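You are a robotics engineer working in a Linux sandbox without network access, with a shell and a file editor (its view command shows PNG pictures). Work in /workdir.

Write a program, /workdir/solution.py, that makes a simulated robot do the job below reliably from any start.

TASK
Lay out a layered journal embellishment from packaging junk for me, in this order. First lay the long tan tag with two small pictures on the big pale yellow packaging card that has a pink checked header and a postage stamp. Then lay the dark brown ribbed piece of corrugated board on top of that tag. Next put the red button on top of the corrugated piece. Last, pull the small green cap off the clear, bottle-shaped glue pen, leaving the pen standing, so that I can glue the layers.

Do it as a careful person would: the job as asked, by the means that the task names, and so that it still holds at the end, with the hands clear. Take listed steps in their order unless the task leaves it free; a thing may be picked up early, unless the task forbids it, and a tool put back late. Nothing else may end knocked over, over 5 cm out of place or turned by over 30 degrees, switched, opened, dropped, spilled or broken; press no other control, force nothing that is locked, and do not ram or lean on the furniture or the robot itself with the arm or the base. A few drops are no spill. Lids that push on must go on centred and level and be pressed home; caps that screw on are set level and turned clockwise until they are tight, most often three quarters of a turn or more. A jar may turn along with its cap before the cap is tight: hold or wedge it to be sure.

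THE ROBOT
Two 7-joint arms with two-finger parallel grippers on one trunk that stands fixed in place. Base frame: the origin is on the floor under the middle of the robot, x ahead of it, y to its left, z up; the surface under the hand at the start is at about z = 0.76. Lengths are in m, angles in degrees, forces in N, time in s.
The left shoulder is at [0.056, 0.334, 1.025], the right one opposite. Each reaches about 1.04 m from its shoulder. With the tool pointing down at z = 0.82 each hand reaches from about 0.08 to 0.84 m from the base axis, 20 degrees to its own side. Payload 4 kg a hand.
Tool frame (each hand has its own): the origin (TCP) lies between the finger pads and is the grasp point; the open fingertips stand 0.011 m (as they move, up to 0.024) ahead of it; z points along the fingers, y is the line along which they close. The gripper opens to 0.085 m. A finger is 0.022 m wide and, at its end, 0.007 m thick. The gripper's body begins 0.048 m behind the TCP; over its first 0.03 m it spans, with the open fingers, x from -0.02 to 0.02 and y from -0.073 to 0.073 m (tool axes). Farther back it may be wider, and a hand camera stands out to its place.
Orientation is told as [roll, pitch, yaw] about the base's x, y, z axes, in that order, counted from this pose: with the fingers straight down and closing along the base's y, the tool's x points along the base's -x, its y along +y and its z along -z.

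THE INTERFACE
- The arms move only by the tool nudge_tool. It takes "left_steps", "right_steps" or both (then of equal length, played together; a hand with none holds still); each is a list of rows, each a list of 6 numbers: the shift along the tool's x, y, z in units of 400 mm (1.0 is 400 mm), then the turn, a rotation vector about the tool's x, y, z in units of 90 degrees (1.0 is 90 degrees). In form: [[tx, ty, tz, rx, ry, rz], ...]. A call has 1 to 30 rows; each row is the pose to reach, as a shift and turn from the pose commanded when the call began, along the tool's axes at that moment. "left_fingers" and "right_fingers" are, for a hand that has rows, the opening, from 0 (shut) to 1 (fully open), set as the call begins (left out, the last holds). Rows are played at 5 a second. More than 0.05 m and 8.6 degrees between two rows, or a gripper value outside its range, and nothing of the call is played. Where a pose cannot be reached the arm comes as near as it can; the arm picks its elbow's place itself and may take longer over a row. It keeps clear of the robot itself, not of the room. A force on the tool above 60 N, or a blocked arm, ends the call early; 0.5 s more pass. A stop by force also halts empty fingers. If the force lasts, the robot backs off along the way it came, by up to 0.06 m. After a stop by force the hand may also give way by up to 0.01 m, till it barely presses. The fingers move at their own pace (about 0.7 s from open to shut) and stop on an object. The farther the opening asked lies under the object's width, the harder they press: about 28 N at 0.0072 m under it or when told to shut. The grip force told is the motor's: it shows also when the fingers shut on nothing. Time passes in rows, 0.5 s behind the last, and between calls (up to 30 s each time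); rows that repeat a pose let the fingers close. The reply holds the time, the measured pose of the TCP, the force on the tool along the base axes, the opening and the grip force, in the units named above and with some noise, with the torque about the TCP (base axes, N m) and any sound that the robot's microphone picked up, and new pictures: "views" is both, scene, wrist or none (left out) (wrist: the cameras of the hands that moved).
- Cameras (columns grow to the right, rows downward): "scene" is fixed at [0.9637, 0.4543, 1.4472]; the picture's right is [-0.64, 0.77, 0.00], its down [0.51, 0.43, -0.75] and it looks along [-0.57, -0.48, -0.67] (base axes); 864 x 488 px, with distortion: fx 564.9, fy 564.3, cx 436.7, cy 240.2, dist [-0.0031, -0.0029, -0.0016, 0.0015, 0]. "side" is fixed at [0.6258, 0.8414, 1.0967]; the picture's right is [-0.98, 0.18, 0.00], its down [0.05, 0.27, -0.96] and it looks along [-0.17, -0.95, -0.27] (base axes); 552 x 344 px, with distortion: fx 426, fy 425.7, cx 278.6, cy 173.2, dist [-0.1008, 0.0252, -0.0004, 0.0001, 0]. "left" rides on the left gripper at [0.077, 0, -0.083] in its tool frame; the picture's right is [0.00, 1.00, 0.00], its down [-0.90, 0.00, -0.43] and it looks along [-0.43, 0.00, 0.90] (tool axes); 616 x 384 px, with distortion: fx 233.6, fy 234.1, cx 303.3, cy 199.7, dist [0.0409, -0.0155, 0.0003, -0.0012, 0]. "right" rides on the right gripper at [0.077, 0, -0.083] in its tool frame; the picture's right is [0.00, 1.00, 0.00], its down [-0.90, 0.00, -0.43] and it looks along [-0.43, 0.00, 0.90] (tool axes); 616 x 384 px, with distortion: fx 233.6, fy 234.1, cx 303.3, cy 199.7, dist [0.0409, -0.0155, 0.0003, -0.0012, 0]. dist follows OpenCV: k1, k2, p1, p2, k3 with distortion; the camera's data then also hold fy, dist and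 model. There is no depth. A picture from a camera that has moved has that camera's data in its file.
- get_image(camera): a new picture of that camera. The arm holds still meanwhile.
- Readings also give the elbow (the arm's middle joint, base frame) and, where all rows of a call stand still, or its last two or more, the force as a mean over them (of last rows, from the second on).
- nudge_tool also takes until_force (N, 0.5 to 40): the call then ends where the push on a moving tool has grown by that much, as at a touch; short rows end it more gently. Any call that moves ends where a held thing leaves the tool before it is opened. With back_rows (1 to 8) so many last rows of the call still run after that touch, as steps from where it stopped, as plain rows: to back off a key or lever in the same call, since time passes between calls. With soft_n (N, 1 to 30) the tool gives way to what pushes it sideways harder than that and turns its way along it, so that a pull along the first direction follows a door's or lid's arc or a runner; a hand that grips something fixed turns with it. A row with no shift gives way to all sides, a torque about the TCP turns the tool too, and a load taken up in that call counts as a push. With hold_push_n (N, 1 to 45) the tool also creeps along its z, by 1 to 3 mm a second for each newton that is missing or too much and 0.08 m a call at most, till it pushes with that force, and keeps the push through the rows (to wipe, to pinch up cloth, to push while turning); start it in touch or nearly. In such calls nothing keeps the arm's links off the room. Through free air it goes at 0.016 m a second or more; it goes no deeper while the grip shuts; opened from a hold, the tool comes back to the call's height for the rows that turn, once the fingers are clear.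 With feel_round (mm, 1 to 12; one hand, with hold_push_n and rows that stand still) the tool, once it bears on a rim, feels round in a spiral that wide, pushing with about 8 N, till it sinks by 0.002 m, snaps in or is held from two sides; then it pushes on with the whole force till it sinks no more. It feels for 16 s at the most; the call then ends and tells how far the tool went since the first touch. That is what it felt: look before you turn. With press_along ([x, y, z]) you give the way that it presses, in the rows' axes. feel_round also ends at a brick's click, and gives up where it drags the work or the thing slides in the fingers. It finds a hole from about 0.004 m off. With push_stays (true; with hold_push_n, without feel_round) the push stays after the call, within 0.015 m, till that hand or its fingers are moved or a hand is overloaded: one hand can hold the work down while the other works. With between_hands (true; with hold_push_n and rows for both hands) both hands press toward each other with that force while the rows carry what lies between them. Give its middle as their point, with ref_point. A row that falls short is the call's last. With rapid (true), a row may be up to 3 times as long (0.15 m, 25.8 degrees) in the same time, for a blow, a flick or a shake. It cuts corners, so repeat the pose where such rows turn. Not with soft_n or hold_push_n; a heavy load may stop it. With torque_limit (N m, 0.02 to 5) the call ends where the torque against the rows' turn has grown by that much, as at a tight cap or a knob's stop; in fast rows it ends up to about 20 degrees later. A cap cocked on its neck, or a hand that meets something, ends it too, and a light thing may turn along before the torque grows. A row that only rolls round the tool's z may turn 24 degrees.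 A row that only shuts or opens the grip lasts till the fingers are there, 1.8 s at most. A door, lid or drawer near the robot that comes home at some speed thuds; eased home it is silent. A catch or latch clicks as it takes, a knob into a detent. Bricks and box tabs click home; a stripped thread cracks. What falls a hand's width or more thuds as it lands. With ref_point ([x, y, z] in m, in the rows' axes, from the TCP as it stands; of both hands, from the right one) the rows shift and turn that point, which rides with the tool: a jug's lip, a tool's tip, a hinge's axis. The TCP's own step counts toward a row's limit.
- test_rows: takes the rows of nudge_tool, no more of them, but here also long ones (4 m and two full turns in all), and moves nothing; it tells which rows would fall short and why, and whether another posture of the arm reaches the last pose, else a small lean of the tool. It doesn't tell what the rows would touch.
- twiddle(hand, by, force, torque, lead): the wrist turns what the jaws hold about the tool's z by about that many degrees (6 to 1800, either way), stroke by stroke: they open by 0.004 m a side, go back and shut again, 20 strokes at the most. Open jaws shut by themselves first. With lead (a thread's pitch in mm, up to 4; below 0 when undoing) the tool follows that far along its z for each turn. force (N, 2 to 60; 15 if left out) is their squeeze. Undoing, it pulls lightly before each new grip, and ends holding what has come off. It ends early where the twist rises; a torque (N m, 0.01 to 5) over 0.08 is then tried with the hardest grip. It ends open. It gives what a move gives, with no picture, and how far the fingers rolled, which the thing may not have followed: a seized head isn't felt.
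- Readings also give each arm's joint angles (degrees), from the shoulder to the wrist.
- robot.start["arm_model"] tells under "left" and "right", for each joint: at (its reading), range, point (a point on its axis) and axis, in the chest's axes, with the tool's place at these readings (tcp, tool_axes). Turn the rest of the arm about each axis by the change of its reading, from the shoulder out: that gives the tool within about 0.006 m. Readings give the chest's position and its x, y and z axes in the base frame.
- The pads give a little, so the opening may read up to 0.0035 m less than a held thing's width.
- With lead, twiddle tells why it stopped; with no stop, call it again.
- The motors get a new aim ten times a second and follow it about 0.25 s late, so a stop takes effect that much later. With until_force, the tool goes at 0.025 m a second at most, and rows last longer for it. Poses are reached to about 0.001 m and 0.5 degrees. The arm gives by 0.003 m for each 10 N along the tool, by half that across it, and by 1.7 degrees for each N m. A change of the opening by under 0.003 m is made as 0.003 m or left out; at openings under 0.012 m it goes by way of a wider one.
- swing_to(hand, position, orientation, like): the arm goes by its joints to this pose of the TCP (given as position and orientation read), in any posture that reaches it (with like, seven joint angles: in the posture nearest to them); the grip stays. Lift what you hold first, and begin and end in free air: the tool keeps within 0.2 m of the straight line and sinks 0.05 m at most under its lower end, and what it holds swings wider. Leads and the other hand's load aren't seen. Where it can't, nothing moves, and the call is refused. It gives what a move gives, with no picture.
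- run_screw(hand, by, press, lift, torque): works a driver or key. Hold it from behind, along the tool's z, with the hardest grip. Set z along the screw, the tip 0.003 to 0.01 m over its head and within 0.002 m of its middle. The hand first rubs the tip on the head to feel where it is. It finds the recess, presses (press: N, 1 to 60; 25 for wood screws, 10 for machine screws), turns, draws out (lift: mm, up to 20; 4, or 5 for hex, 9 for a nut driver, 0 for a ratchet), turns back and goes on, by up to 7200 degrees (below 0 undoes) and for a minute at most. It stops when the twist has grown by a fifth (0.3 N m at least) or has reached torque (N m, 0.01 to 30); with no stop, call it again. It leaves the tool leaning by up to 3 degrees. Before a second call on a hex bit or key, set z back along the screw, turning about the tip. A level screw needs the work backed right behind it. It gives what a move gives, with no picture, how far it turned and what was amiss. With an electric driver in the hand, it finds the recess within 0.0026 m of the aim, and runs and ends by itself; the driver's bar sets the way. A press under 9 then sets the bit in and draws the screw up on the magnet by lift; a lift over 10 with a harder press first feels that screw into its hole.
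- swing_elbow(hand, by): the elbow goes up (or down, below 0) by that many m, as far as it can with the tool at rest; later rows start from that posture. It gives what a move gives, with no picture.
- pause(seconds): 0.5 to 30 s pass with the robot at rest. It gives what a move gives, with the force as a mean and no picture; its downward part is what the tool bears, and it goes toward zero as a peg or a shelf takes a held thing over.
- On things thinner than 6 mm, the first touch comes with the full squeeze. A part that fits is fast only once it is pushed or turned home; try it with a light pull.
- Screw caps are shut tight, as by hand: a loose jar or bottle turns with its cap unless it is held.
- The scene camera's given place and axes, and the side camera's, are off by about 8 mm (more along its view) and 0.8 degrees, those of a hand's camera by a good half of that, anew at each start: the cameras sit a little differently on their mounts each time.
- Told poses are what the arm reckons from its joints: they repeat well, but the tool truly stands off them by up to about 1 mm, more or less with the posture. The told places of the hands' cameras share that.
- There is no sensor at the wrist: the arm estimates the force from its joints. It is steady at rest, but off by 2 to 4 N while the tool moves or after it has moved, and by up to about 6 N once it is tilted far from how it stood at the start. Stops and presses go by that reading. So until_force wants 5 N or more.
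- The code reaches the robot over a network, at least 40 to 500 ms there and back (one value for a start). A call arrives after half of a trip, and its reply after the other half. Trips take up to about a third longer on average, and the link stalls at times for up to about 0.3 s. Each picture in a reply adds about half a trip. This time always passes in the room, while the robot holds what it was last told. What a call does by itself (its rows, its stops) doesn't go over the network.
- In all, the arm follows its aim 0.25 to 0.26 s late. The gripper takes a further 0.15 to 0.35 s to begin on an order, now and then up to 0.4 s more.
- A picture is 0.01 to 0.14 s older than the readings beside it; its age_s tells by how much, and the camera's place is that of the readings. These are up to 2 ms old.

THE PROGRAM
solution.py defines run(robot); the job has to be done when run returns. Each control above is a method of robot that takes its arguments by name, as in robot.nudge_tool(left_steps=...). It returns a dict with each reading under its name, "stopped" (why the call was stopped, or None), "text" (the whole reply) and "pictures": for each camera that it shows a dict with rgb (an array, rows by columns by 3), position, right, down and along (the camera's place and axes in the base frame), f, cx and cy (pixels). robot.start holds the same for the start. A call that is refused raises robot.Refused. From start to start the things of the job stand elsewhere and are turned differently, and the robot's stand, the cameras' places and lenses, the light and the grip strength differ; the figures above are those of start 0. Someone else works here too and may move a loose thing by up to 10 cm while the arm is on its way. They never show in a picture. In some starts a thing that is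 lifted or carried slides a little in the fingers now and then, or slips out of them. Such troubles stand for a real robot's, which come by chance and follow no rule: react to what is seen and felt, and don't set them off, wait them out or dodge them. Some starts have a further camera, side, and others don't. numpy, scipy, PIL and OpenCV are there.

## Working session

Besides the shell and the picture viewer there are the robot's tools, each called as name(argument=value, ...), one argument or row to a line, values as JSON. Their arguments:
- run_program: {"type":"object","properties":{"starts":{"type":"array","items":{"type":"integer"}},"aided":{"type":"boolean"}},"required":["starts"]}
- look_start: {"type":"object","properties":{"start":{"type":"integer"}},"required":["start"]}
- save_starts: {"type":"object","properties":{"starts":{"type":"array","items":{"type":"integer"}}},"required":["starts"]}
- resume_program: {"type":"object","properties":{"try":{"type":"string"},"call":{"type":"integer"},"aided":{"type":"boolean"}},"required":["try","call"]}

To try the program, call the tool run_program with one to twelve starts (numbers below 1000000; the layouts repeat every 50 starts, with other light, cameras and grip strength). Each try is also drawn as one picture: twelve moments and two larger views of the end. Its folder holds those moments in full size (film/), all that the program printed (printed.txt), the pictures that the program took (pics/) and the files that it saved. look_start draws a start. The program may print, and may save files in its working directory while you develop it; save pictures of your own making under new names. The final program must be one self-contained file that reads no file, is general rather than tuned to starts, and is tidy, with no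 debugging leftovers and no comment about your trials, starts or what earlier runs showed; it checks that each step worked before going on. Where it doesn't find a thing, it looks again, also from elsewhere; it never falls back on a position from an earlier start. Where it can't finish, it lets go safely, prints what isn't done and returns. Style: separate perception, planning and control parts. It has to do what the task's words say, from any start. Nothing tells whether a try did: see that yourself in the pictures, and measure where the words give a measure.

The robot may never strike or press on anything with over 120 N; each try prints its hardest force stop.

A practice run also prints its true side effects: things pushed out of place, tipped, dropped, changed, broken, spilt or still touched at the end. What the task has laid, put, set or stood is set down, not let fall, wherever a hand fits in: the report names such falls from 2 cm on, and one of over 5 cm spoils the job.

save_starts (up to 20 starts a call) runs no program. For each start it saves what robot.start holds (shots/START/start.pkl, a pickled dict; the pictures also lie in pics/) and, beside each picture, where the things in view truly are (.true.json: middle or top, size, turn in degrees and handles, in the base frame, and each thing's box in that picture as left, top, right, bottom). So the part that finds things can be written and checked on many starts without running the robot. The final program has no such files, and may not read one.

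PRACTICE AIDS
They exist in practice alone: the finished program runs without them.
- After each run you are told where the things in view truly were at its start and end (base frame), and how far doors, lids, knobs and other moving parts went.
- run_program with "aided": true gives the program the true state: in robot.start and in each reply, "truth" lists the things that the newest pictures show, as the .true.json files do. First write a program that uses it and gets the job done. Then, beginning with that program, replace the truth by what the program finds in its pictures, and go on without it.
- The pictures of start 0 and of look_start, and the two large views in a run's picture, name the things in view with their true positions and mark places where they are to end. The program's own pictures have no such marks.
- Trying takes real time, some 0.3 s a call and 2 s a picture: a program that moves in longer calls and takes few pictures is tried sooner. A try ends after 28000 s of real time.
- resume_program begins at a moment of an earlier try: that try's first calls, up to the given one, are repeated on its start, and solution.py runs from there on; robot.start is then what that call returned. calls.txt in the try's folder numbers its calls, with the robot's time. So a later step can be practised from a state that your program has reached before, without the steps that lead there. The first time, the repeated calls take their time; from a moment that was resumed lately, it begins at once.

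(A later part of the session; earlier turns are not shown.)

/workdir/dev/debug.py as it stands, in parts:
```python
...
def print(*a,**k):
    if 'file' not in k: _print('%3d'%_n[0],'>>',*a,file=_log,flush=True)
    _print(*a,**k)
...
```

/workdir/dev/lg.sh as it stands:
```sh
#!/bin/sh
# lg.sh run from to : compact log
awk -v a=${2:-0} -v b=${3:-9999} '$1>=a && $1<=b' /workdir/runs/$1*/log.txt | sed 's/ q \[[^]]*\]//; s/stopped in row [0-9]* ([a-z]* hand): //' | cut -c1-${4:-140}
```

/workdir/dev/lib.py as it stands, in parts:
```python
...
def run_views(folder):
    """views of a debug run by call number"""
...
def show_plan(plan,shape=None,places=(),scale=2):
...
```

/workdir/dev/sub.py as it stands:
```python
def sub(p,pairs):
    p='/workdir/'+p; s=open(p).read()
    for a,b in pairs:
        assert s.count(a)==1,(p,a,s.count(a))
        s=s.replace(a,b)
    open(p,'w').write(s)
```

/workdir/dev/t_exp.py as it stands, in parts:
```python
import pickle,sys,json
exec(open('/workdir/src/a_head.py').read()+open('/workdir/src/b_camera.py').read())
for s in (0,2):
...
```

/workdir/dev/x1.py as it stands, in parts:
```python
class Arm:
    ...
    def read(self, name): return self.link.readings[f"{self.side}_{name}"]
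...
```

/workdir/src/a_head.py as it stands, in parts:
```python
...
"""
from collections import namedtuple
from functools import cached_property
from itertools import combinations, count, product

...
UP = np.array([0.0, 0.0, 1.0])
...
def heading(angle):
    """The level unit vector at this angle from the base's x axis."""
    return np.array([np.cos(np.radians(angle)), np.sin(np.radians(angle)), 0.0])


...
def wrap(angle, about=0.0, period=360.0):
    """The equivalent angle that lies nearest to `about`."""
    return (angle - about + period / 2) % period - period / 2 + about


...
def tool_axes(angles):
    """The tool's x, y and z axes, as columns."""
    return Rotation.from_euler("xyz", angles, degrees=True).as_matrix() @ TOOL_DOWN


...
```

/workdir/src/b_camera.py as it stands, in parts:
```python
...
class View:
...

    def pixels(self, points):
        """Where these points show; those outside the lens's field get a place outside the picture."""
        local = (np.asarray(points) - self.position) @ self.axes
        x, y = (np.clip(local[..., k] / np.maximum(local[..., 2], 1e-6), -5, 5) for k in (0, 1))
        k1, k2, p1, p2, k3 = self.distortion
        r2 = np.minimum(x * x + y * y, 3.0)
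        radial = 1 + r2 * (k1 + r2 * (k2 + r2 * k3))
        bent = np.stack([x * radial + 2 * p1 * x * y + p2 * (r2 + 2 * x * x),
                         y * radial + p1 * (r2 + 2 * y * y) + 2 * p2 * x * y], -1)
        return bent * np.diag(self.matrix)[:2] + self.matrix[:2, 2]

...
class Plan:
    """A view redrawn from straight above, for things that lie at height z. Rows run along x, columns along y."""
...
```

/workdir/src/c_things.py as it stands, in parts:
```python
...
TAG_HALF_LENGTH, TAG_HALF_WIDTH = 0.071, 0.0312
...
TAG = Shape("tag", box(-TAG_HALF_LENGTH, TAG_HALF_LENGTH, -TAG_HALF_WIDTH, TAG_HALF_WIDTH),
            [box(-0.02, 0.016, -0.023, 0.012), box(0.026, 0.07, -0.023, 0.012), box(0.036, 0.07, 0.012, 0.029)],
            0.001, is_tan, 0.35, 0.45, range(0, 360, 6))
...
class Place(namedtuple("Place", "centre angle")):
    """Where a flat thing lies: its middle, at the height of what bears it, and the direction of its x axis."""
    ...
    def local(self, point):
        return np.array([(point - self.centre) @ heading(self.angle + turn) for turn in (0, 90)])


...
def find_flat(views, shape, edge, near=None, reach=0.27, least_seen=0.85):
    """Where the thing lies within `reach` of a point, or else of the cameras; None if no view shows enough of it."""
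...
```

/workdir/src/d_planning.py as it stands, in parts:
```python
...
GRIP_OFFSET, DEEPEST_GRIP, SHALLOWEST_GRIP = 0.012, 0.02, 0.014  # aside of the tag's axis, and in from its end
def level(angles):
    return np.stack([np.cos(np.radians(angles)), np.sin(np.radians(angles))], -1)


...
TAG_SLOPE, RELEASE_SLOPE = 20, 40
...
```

```bash
cd /workdir; dev/lg.sh 028_start11 55 135 150; echo; dev/lg.sh 028_start12 36 48 150; dev/lg.sh 028_start12 128 140 150
```

```text
 55 t158 swing<grip_tag<lay_tag r [0.3299, -0.17, 0.9299] [-70, 0, 45] Fz -0.1 w 0.0852 0.0 
 56 t160 move<grip_tag<lay_tag r [0.2723, -0.1268, 0.7623] [-70, 0, 44] Fz -0.9 w 0.0316 0.1 
 57 t162 move<grip_tag<lay_tag r [0.2728, -0.176, 0.7633] [-70, 0, 43] Fz 0.0 w 0.0316 0.0 
 58 t164 set_fingers<grip_tag<lay_tag r [0.273, -0.1761, 0.7633] [-70, 0, 43] Fz -0.7 w 0.0156 0.1 
 59 t167 grip_tag<lay_tag<attempt r [0.2786, -0.1828, 0.8112] [-70, 0, 43] Fz -0.1 w 0.0156 0.0 
 59       ~ finished kraft [0.34, -0.229, 0.78] -46.0 16 [0.759, 0.802]
 60 t169 set_fingers<grip_tag<lay_tag r [0.2785, -0.1827, 0.8111] [-70, 0, 43] Fz -0.1 w 0.0009 19.8 
 60       ~ finished kraft [0.341, -0.23, 0.784] -46.0 18 [0.759, 0.809]
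 61 t170 move<rise<grip_tag r [0.2783, -0.1828, 0.8274] [-70, 0, 43] Fz -0.8 w 0.0009 19.3 
 61       ~ finished kraft [0.339, -0.229, 0.795] -46.0 23 [0.765, 0.825]
 62 t173 move<travel<lay_tag l [0.6348, 0.215, 0.9568] [0, 0, 180] Fz -0.8 w 0.0852 0.0 
 63    find card 0.12 [0.665, 0.146, 0.76] 6 err [-2.0, 0.6] 0.7
 64 t178 move<lay_tag<attempt r [0.4242, 0.1096, 0.8276] [-70, 0, 96] Fz 1.0 w 0.0009 19.8 
 64       ~ finished kraft [0.508, 0.114, 0.796] -10.0 23 [0.765, 0.826]
 65    find card 0.12 [0.672, 0.146, 0.76] 5 err [4.3, 0.9] 0.3
 66 t182 move<lay_tag<attempt r [0.5994, 0.1276, 0.8285] [-70, 0, 95] Fz 1.2 w 0.0009 19.8 
 66       ~ finished kraft [0.683, 0.132, 0.797] -10.0 23 [0.767, 0.827]
 67 t184 move<lay_tag<attempt r [0.5984, 0.127, 0.814] [-70, 0, 95] Fz 2.3 w 0.0009 19.7 
 67       ~ finished kraft [0.683, 0.131, 0.787] -10.0 18 [0.762, 0.813]
 68 t185 set_fingers<lay_tag<attempt r [0.5984, 0.1269, 0.814] [-70, 0, 95] Fz 2.4 w 0.0201 0.0 
 68       ~ finished kraft [0.682, 0.131, 0.783] -10.0 15 [0.762, 0.803]
 69 t188 lay_tag<attempt<run r [0.599, 0.1287, 0.7931] [-50, 0, 95] Fz 0.5 w 0.0201 0.0 
 69       ~ finished kraft [0.687, 0.131, 0.769] -9.0 5 [0.763, 0.775]
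 70 t192 move<lay_tag<attempt r [0.5638, 0.1244, 0.793] [-50, 0, 95] Fz 1.0 w 0.0201 0.1 
 70       ~ finished kraft [0.686, 0.13, 0.763] -8.0 1 [0.761, 0.766]
 71 t193 move<lay_tag<attempt r [0.513, 0.1195, 0.873] [-50, 0, 96] Fz -1.2 w 0.0201 0.0 
 72 t194 park<free_arm<look_over r [0.5011, 0.1193, 0.9706] [-50, 0, 96] Fz 0.7 w 0.0201 0.0 
 73 t200 swing<park<free_arm r [0.3995, -0.44, 1.0004] [0, 0, -120] Fz -2.0 w 0.0201 0.0 
 74 t201 move<travel<look_over l [0.6228, 0.159, 0.9173] [0, 0, 163] Fz 1.7 w 0.0852 0.1 
 75    find tag 0.14 [0.683, 0.13, 0.762] 352 err [-0.6, 1.2] -0.7
 76    find card 0.04 [0.673, 0.146, 0.76] 5 err [5.5, 0.6] 0.2
 76 >> Done: laying the tag on the card.
 77 t206 move<travel<look_over l [0.3595, 0.179, 0.9166] [0, 0, 153] Fz 1.0 w 0.0852 0.0 
 78    find corrugated piece 0.14 [0.397, 0.16, 0.76] 305 err [-0.6, 1.9] 0.2
 79 t210 move<travel<look_over l [0.6424, 0.1426, 0.9169] [0, 0, 162] Fz 0.3 w 0.0852 0.0 
 80    find tag 0.14 [0.684, 0.13, 0.762] 352 err [-0.3, 0.9] -0.7
 81 t215 move<travel<hover l [0.397, 0.1595, 0.8105] [0, 0, 125] Fz 0.0 w 0.0852 0.0 
 82    find corrugated piece 0.04 [0.397, 0.159, 0.76] 305 err [-0.2, 1.6] 0.2
 83 t217 set_fingers<hover<pick l [0.3975, 0.1592, 0.8104] [0, 0, 125] Fz 0.2 w 0.0524 0.1 
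 84 t219 touch_down<pick<stack l [0.3975, 0.1593, 0.7889] [0, 0, 125] Fz 1.0 w 0.0524 0.0 
 85 t221 touch_down<pick<stack l [0.3977, 0.1596, 0.7805] [0, 0, 125] Fz 0.7 w 0.0524 0.2 the force on the tool changed by as much as was asked; the c
 86 t222 move<pick<stack l [0.397, 0.1595, 0.7819] [0, 0, 125] Fz 1.1 w 0.0524 0.0 
 87 t224 set_fingers<pick<stack l [0.3976, 0.1591, 0.7829] [0, 0, 125] Fz 4.0 w 0.0376 17.9 
 88 t226 move<rise<pick l [0.3974, 0.1591, 0.8004] [0, 0, 125] Fz 1.4 w 0.0376 17.3 
 88       ~ piece of inked [0.401, 0.161, 0.778] -133.0 1 [0.775, 0.782]
 89 t228 move<carry<stack l [0.5248, 0.1527, 0.7998] [0, 0, 172] Fz 0.2 w 0.0376 18.1 
 89       ~ piece of inked [0.525, 0.157, 0.778] -87.0 2 [0.774, 0.782]
 90 t230 move<carry<put l [0.6837, 0.1295, 0.8018] [0, 0, 172] Fz 0.7 w 0.0376 18.2 
 90       ~ piece of inked [0.684, 0.134, 0.78] -86.0 2 [0.777, 0.783]
 91 t232 touch_down<put<stack l [0.6836, 0.1289, 0.7938] [0, 0, 172] Fz -0.3 w 0.0376 18.0 
 91       ~ piece of inked [0.684, 0.133, 0.772] -87.0 2 [0.768, 0.776]
 92 t234 touch_down<put<stack l [0.6832, 0.1298, 0.7856] [0, 0, 172] Fz 1.4 w 0.0376 17.8 the force on the tool changed by as much as was asked; the c
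 92       ~ piece of inked [0.684, 0.134, 0.764] -87.0 1 [0.761, 0.767]
 93 t235 move<rise<put l [0.6833, 0.1298, 0.7856] [0, 0, 172] Fz 1.4 w 0.0376 18.0 
 94 t236 set_fingers<put<stack l [0.6832, 0.1301, 0.7867] [0, 0, 172] Fz 0.7 w 0.0476 0.0 
 95 t238 move<rise<put l [0.6839, 0.1302, 0.8167] [0, 0, 172] Fz -0.2 w 0.0476 0.1 
 96 t240 move<travel<look_over l [0.6418, 0.1429, 0.9175] [0, 0, 162] Fz 0.9 w 0.0852 0.1 
 97    find corrugated piece 0.14 [0.682, 0.13, 0.763] 351 err [-1.1, 1.0] 0.2
 98 t242 move<travel<look_over l [0.6419, 0.1429, 0.917] [0, 0, 162] Fz 0.4 w 0.0852 0.1 
 99    find tag 0.14 [0.684, 0.13, 0.762] 352 err [0.1, 1.1] -0.7
 99 >> Done: laying the corrugated piece on the tag.
100 t246 move<travel<look_over l [0.3795, 0.2631, 0.9161] [0, 0, 168] Fz 2.0 w 0.0852 0.1 
101    find red button 0.14 [0.421, 0.255, 0.76] 0 err [1.4, -0.4] 0.0
102 t250 move<travel<look_over l [0.6405, 0.1434, 0.9163] [0, 0, 162] Fz 0.4 w 0.0852 0.1 
103    find corrugated piece 0.14 [0.682, 0.13, 0.763] 351 err [-1.1, 1.1] 0.3
104 t255 move<travel<hover l [0.4212, 0.255, 0.8128] [0, 0, -172] Fz 1.0 w 0.0852 0.0 
104       ~ red button [0.44, 0.206, 0.761] 146.0 0 [0.76, 0.763]
105    find red button 0.04 [0.441, 0.206, 0.76] 0 err [0.9, -0.2] 0.0
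106 t257 move<travel<hover l [0.4415, 0.2057, 0.813] [0, 0, 162] Fz -1.2 w 0.0852 0.1 
107    find red button 0.04 [0.441, 0.205, 0.76] -0 err [1.0, -0.9] 0.0
108 t260 set_fingers<hover<pick l [0.4415, 0.2056, 0.8131] [0, 0, 162] Fz -1.3 w 0.0337 0.2 
109 t262 touch_down<pick<stack l [0.4412, 0.2055, 0.7909] [0, 0, 162] Fz 2.2 w 0.0337 0.1 
110 t264 touch_down<pick<stack l [0.4411, 0.2048, 0.7832] [0, 0, 162] Fz 0.9 w 0.0337 0.1 the force on the tool changed by as much as was asked; the c
111 t265 move<pick<stack l [0.4413, 0.2049, 0.7832] [0, 0, 161] Fz 0.1 w 0.0337 0.1 
112 t267 set_fingers<pick<stack l [0.4413, 0.2051, 0.7843] [0, 0, 161] Fz 2.7 w 0.0156 15.8 
113 t268 move<rise<pick l [0.441, 0.2052, 0.8016] [0, 0, 161] Fz 0.3 w 0.0156 15.8 
113       ~ red button [0.439, 0.205, 0.779] 145.0 1 [0.777, 0.78]
114 t270 move<carry<stack l [0.5196, 0.1577, 0.8019] [0, 0, 171] Fz 1.9 w 0.0088 0.1 the held thing left the tool; the commanded pose is now the 
114       ~ red button [0.465, 0.189, 0.761] 149.0 0 [0.76, 0.763]
114 >> Trouble: the left hand fell short: the held thing left the tool; the commanded pose is now the measured one.
115 t273 recover<attempt<run r [0.3996, -0.4395, 1.0658] [0, 0, -120] Fz -1.1 w 0.0201 0.0 
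116 t274 swing<park<recover r [0.3999, -0.4396, 0.9998] [0, 0, -120] Fz -1.2 w 0.0201 0.2 
117 t277 recover<attempt<run l [0.5193, 0.1572, 0.8673] [0, 0, 171] Fz -3.4 w 0.0088 0.1 
118 t278 park<recover<attempt l [0.5007, 0.1572, 0.9697] [0, 0, 171] Fz 0.6 w 0.0088 0.1 
119 t284 swing<park<recover l [0.3997, 0.4399, 0.9999] [0, 0, 120] Fz 0.8 w 0.0088 0.1 
120 t287 move<travel<look_over l [0.4796, 0.1731, 0.9171] [0, 0, 159] Fz -0.3 w 0.0852 0.1 
121    find red button 0.14 [0.467, 0.188, 0.76] 1 err [1.7, -0.8] 0.0
122 t290 move<travel<look_over l [0.6403, 0.1435, 0.9161] [0, 0, 162] Fz 1.2 w 0.0852 0.1 
123    find corrugated piece 0.14 [0.682, 0.129, 0.763] 351 err [-1.1, 0.8] 0.3
124 t294 move<travel<hover l [0.4663, 0.1882, 0.8131] [0, 0, 161] Fz 0.8 w 0.0852 0.0 
125    find red button 0.04 [0.467, 0.188, 0.76] 0 err [1.5, -0.9] 0.0
126 t297 set_fingers<hover<pick l [0.4665, 0.188, 0.8135] [0, 0, 161] Fz 1.2 w 0.0343 0.1 
127 t298 touch_down<pick<stack l [0.466, 0.1881, 0.7915] [0, 0, 160] Fz 2.3 w 0.0343 0.1 
128 t301 touch_down<pick<stack l [0.467, 0.1879, 0.783] [0, 0, 160] Fz 0.4 w 0.0343 0.1 the force on the tool changed by as much as was asked; the c
129 t302 move<pick<stack l [0.467, 0.188, 0.783] [0, 0, 160] Fz 0.0 w 0.0343 0.1 
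130 t304 set_fingers<pick<stack l [0.4671, 0.1885, 0.7845] [0, 0, 160] Fz 2.9 w 0.0156 15.8 
131 t306 move<rise<pick l [0.4666, 0.1875, 0.8017] [0, 0, 160] Fz -1.2 w 0.0156 16.2 
131       ~ red button [0.464, 0.188, 0.779] 147.0 1 [0.777, 0.78]
132 t307 move<carry<stack l [0.5235, 0.1537, 0.8021] [0, 0, 171] Fz 0.9 w 0.0156 16.0 
132       ~ red button [0.521, 0.153, 0.779] 158.0 0 [0.778, 0.781]
133 t310 move<carry<put l [0.6818, 0.1308, 0.802] [0, 0, 172] Fz 1.0 w 0.0156 15.6 
133       ~ red button [0.679, 0.13, 0.779] 159.0 1 [0.777, 0.781]
134 t310 touch_down<put<stack l [0.682, 0.1291, 0.7969] [0, 0, 171] Fz -0.1 w 0.0156 16.0 
134       ~ red button [0.679, 0.129, 0.774] 158.0 1 [0.772, 0.776]
135 t313 touch_down<put<stack l [0.6816, 0.1288, 0.7899] [0, 0, 171] Fz 2.5 w 0.0156 16.5 the force on the tool changed by as much as was asked; the c
135       ~ red button [0.679, 0.128, 0.767] 158.0 1 [0.765, 0.769]

 36       ~ finished kraft [0.463, -0.213, 0.762] -157.0 0 [0.76, 0.763]
 36    find tag 0.04 [0.448, -0.211, 0.76] 203 err [15.4, -5.9] -0.8
 37 t107 set_fingers<hover<push_tag r [0.4596, -0.2552, 0.8075] [0, 0, -67] Fz 0.5 w 0.0665 0.0 
 37       ~ finished kraft [0.515, -0.217, 0.761] -155.0 0 [0.76, 0.763]
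 38 t109 touch_down<push_tag<bring_tag_to_edge r [0.4655, -0.2552, 0.7858] [0, 0, -67] Fz 0.0 w 0.0665 0.0 
 39 t111 touch_down<push_tag<bring_tag_to_edge r [0.467, -0.2556, 0.7785] [0, 0, -67] Fz 1.6 w 0.0665 0.1 the force on the tool changed by as much as 
 40 t113 push_tag<bring_tag_to_edge<lay_tag r [0.4362, -0.2126, 0.778] [1, 0, -99] Fz 3.6 w 0.0667 1.7 
 40       ~ finished kraft [0.501, -0.205, 0.761] -169.0 0 [0.76, 0.763]
 41 t114 move<push_tag<bring_tag_to_edge r [0.4362, -0.2122, 0.8071] [0, 0, -99] Fz -2.3 w 0.0665 0.1 
 42 t117 move<travel<look_over r [0.3956, -0.1864, 0.9173] [0, 0, -156] Fz 0.5 w 0.0852 0.1 
 43    find tag 0.14 none
 44 t121 move<travel<look_over r [0.4272, -0.1984, 1.0068] [0, 0, -107] Fz 0.0 w 0.0852 0.0 
 45    find tag 0.14 [0.506, -0.205, 0.76] 191 err [-3.6, 2.9] -0.1
 45    plan ('right', 0.066, [[0.506, -0.205, 461.383], [0.434, -0.144, 537.883]])
 46 t127 move<travel<hover r [0.5101, -0.2503, 0.9246] [0, 0, 109] Fz 1.2 w 0.0852 0.1 
 47 t129 move<travel<hover r [0.516, -0.2524, 0.8075] [0, 0, 101] Fz 0.8 w 0.0852 0.0 
 48    find tag 0.04 [0.503, -0.205, 0.76] 192 err [-1.1, 2.7] 0.0
128 t269 move<rise<put l [0.7144, 0.0901, 0.7896] [0, 0, -171] Fz -1.3 w 0.0161 22.2 
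129 t270 set_fingers<put<stack l [0.7145, 0.0901, 0.7896] [0, 0, -171] Fz -1.7 w 0.0264 0.1 
130 t272 move<rise<put l [0.7143, 0.0897, 0.8202] [0, 0, -171] Fz -1.9 w 0.0269 0.1 
131 t274 move<travel<look_over l [0.6732, 0.1051, 0.9174] [0, 0, 159] Fz -1.4 w 0.0852 0.0 
132    find red button 0.14 [0.716, 0.088, 0.766] -1 err [4.3, -2.6] 0.0
133 t276 move<travel<look_over l [0.6744, 0.1057, 0.9173] [0, 0, 160] Fz -1.0 w 0.0852 0.0 
134    find corrugated piece 0.14 none
135 t280 move<travel<look_over l [0.6753, 0.0789, 1.0059] [2, 2, -150] Fz -1.8 w 0.0852 0.2 
136    find corrugated piece 0.14 [0.714, 0.092, 0.763] 9 err [-1.1, -0.2] -0.3
136 >> Done: putting the red button on the piece.
137 t284 move<travel<views_from l [0.5858, -0.0476, 1.0066] [-1, 1, 100] Fz -0.7 w 0.0852 0.1 
139 t286 move<travel<views_from l [0.6896, 0.0459, 1.0021] [-6, 5, 100] Fz -2.7 w 0.0852 0.0 
140    find cap [0.7849, -0.021, 0.8697] err [-1.1, -2.0, -1.3]
```

```bash
cd /workdir; grep -E "plan|find tag 0.14|>>" runs/028_start18/log.txt | cut -c1-150
```

```text
 26 >> Done: looking over the table.
 32    find tag 0.14 [0.413, -0.121, 0.76] 29 err [-0.9, 2.4] -0.1
 34    find tag 0.14 [0.413, -0.121, 0.76] 29 err [-0.9, 2.5] -0.1
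 34    plan ('right', 0.066, [[0.413, -0.121, 299.374], [0.419, -0.131, 294.814]])
 43    find tag 0.14 [0.419, -0.132, 0.76] 26 err [-2.1, 2.5] -0.7
 43    plan ('right', 0.066, [[0.419, -0.132, 295.756], [0.423, -0.143, 286.756]])
 52    find tag 0.14 [0.422, -0.143, 0.76] 18 err [-2.5, 2.8] -0.6
 52    plan ('right', 0.066, [[0.422, -0.143, 107.931], [0.427, -0.085, 62.931]])
 61    find tag 0.14 [0.433, -0.087, 0.76] 333 err [-0.5, -0.0] 0.1
 61    plan ('right', 0.066, [[0.433, -0.087, 602.556], [0.424, -0.103, 595.716]])
 70    find tag 0.14 [0.423, -0.104, 0.76] 327 err [-0.5, 0.1] -0.6
 70    plan ('right', 0.044, [[0.423, -0.104, 506.868], [0.413, -0.097, 506.868]])
 79    find tag 0.14 [0.409, -0.1, 0.76] 327 err [0.2, 0.2] -0.9
 79    plan ('right', 0.026, [[0.409, -0.1, 326.597], [0.424, -0.11, 326.597]])
 88    find tag 0.14 [0.429, -0.111, 0.76] 324 err [-0.2, -0.3] -0.2
 88    plan ('right', 0.044, [[0.429, -0.111, 504.272], [0.41, -0.097, 504.272]])
 97    find tag 0.14 [0.405, -0.099, 0.76] 322 err [-0.1, 0.3] -1.0
 97    plan ('right', 0.026, [[0.405, -0.099, 322.482], [0.439, -0.124, 322.482]])
107    find tag 0.14 [0.433, -0.12, 0.76] 323 err [-0.4, -0.4] -0.5
107    plan ('right', 0.044, [[0.433, -0.12, 503.041], [0.414, -0.106, 503.041]])
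116    find tag 0.14 [0.41, -0.108, 0.76] 321 err [-0.2, 0.0] -0.9
116    plan ('right', 0.066, [[0.41, -0.108, 410.636], [0.414, -0.103, 410.636]])
125    find tag 0.14 [0.415, -0.102, 0.76] 321 err [-0.4, 0.1] -0.8
125    plan ('right', 0.066, [[0.415, -0.102, 410.668], [0.423, -0.093, 401.668]])
134    find tag 0.14 [0.424, -0.094, 0.76] 311 err [-0.5, 1.3] -0.2
134    plan ('right', 0.066, [[0.424, -0.094, 581.275], [0.374, -0.138, 581.275]])
143    find tag 0.14 [0.374, -0.14, 0.76] 312 err [0.5, 1.0] -0.5
166    find tag 0.14 [0.709, 0.095, 0.762] 8 err [-4.5, 2.6] 0.1
167 >> Done: laying the tag on the card.
171    find tag 0.14 [0.71, 0.095, 0.762] 8 err [-4.3, 2.6] 0.1
190    find tag 0.14 [0.709, 0.095, 0.762] 8 err [-4.5, 2.6] 0.1
190 >> Done: laying the corrugated piece on the tag.
235 >> Done: putting the red button on the piece.
255 >> Done: pulling the cap off the glue pen.
270 >> Done: setting the cap down.
277 >> Done: checking the layers and clearing the hands.
```

```bash
cd /workdir; for d in runs/02[0-8]_start*; do [ -f $d/log.txt ] || continue; python3 - $d <<'E'
import sys,re
L=open(sys.argv[1]+'/log.txt').read().split('\n')
out=[];yaw=None
for i,l in enumerate(L):
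    m=re.search(r'(move<rise<grip_tag|move<lay_tag<attempt) r \[([^]]*)\] \[(-?\d+), (-?\d+), (-?\d+)\]',l)
    if m and i+1<len(L) and 'kraft' in L[i+1] and m[3]=='-70':
        t=re.search(r'\[([^]]*)\] (-?[\d.]+) (\d+)',L[i+1]); import numpy as np
        p=np.array(eval(m[2])); c=np.array(eval(t[1])); d=float(m[5])-90
        out.append('%.0f/%.0f'%((float(t[2])-d+90)%180-90,1000*np.hypot(*(c-p)[:2])))
if out: print(sys.argv[1][5:],' '.join(out))
E
done
```

```text
022_start0 1/77 0/80 1/79 0/82
022_start2 0/76 0/79 0/80 0/81
022_start5 0/76 1/79 0/79 0/81
023_start10 1/71 1/67 0/69 0/69 0/69
023_start3 1/76 1/79 0/79 0/80
023_start6 0/77 1/80 0/80 0/81
023_start7 -1/73 -2/70 -1/70 -1/70
023_start8 1/75 0/78 0/78 0/79
023_start9 1/77 1/80 0/79 0/80
025_start8 0/76 0/79 -1/79 -1/81
026_start8 1/77 -1/81 -1/82 -1/83
027_start10 0/71 0/68 0/68 0/68 0/71 0/71 0/70 0/71
028_start11 1/76 -16/84 -15/84 -15/85
028_start12 1/78 0/79 1/79 1/81
028_start13 0/72 -1/69 0/69 0/70 0/69
028_start14 1/77 1/80 0/81 0/82
028_start15 1/78 1/82 0/82 0/83
028_start16 0/72 0/69 0/69 0/70
028_start17 0/77 -1/80 -1/79 -1/79 0/81
028_start18 1/76 1/78 1/79 1/79
028_start19 0/71 0/69 0/69 0/69 0/70
028_start20 1/77 0/81 1/81 1/82
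```

```bash
cd /workdir; cat > /tmp/v.py <<'E'
exec(open('dev/lib.py').read())
V=run_views('runs/028_start11')
ims=[V[63].rgb[...,::-1],V[65].rgb[...,::-1]]
V2=run_views('runs/028_start13'); ks=[k for k in V2 if V2[k].side=='left' and abs(V2[k].hand.position[2]-0.957)<0.01]; print(ks)
ims+= [V2[k].rgb[...,::-1] for k in ks[-2:]]
cv2.imwrite('/tmp/o.png',np.vstack([np.hstack(ims[:2]),np.hstack(ims[2:4])]))
E
python3 /tmp/v.py
```

```text
[54, 57]
```

View /tmp/o.png

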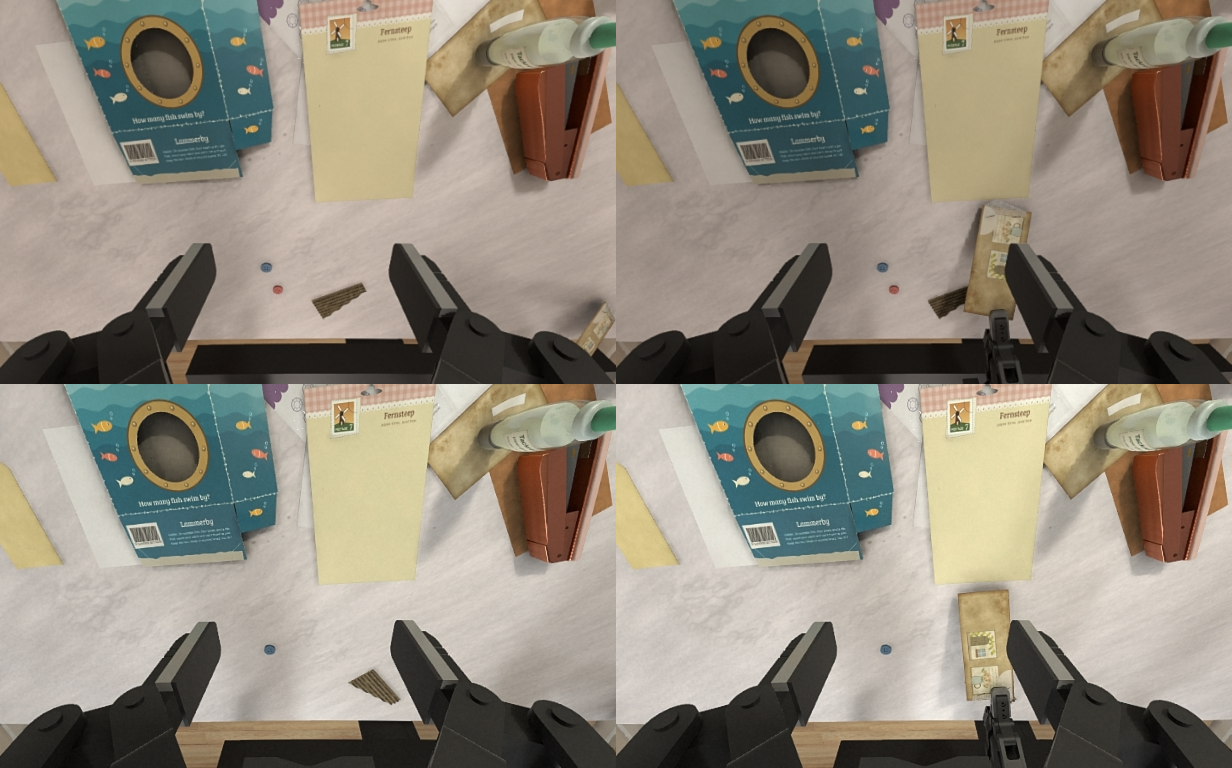

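```bash
cd /workdir; python3 - <<'E'
exec(open('dev/sub.py').read())
sub('src/b_camera.py',[('''    def pixels(self, points):
''','''    def tilted(self, pivot, turn):
        """The same picture with the room turned about a point (by a rotation vector), to make a sloping thing level."""
        view, rotation = copy(self), Rotation.from_rotvec(turn, degrees=True).as_matrix()
        view.unhidden, view.table_tone = self.unhidden, self.table_tone
        view.position, view.axes = pivot + rotation @ (self.position - pivot), rotation @ self.axes
        return view

    def pixels(self, points):
''')])
sub('src/a_head.py',[('from collections import namedtuple\n','from collections import namedtuple\nfrom copy import copy\n')])
E
cat > /tmp/v.py <<'E'
exec(open('dev/lib.py').read())
import re
ims=[]
for d in sorted(glob.glob('runs/02[38]_start*')):
    V=run_views(d); ks=[k for k in V if V[k].side=='left' and abs(V[k].hand.position[2]-0.957)<0.01 and abs(wrap(V[k].hand.angles[2]-180))<2]
    v=V[ks[-1]]
    L=[l for l in open(d+'/log.txt') if 'move<lay_tag<attempt r' in l and int(l.split()[0])<v.n][-1]
    m=re.search(r'r \[([^]]*)\] \[([^]]*)\]',L); p=np.array(eval(m[1])); a=np.array(eval(m[2]),float)
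    direction=a[2]-90
    end=p-(0.02-0.024)*tool_axes(a)[:,2]+GRIP_OFFSET*heading(direction+90)
    w=v.tilted(end,-(TAG_SLOPE+3)*heading(direction+90))
    exp=Place(end+TAG_HALF_LENGTH*heading(direction)-0.001*UP,direction)
    f=find_flat([w],TAG,0,exp.centre,0.04,0.4)
    print(d,f and (np.round(exp.local(f.centre)*1000),round(wrap(f.angle-direction,0,180))))
    ims.append(show_plan(Plan(w,exp.centre,0.11,exp.centre[2]+0.001),TAG,[f,exp],1))
n=len(ims)//3*3
cv2.imwrite('/tmp/o.png',np.vstack([np.hstack(ims[i:i+3]) for i in range(0,n,3)]))
E
python3 /tmp/v.py
```

```text
runs/023_start10 (array([ 3., -0.]), 1)
runs/023_start3 (array([2., 1.]), 1)
runs/023_start6 (array([5., 1.]), 1)
runs/023_start7 (array([6., 1.]), -1)
runs/023_start8 (array([ 4., -2.]), 0)
runs/023_start9 (array([ 4., -1.]), 1)
runs/028_start11 (array([ 10., -16.]), -14)
runs/028_start12 (array([ 5., -1.]), 1)
runs/028_start13 (array([5., 0.]), 0)
runs/028_start14 (array([4., 2.]), 1)
runs/028_start15 (array([6., 2.]), -1)
runs/028_start16 (array([ 4., -1.]), 1)
runs/028_start17 (array([ 4., -0.]), 0)
runs/028_start18 (array([1., 0.]), 1)
runs/028_start19 (array([3., 2.]), 1)
runs/028_start20 (array([ 5., -1.]), 1)
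```

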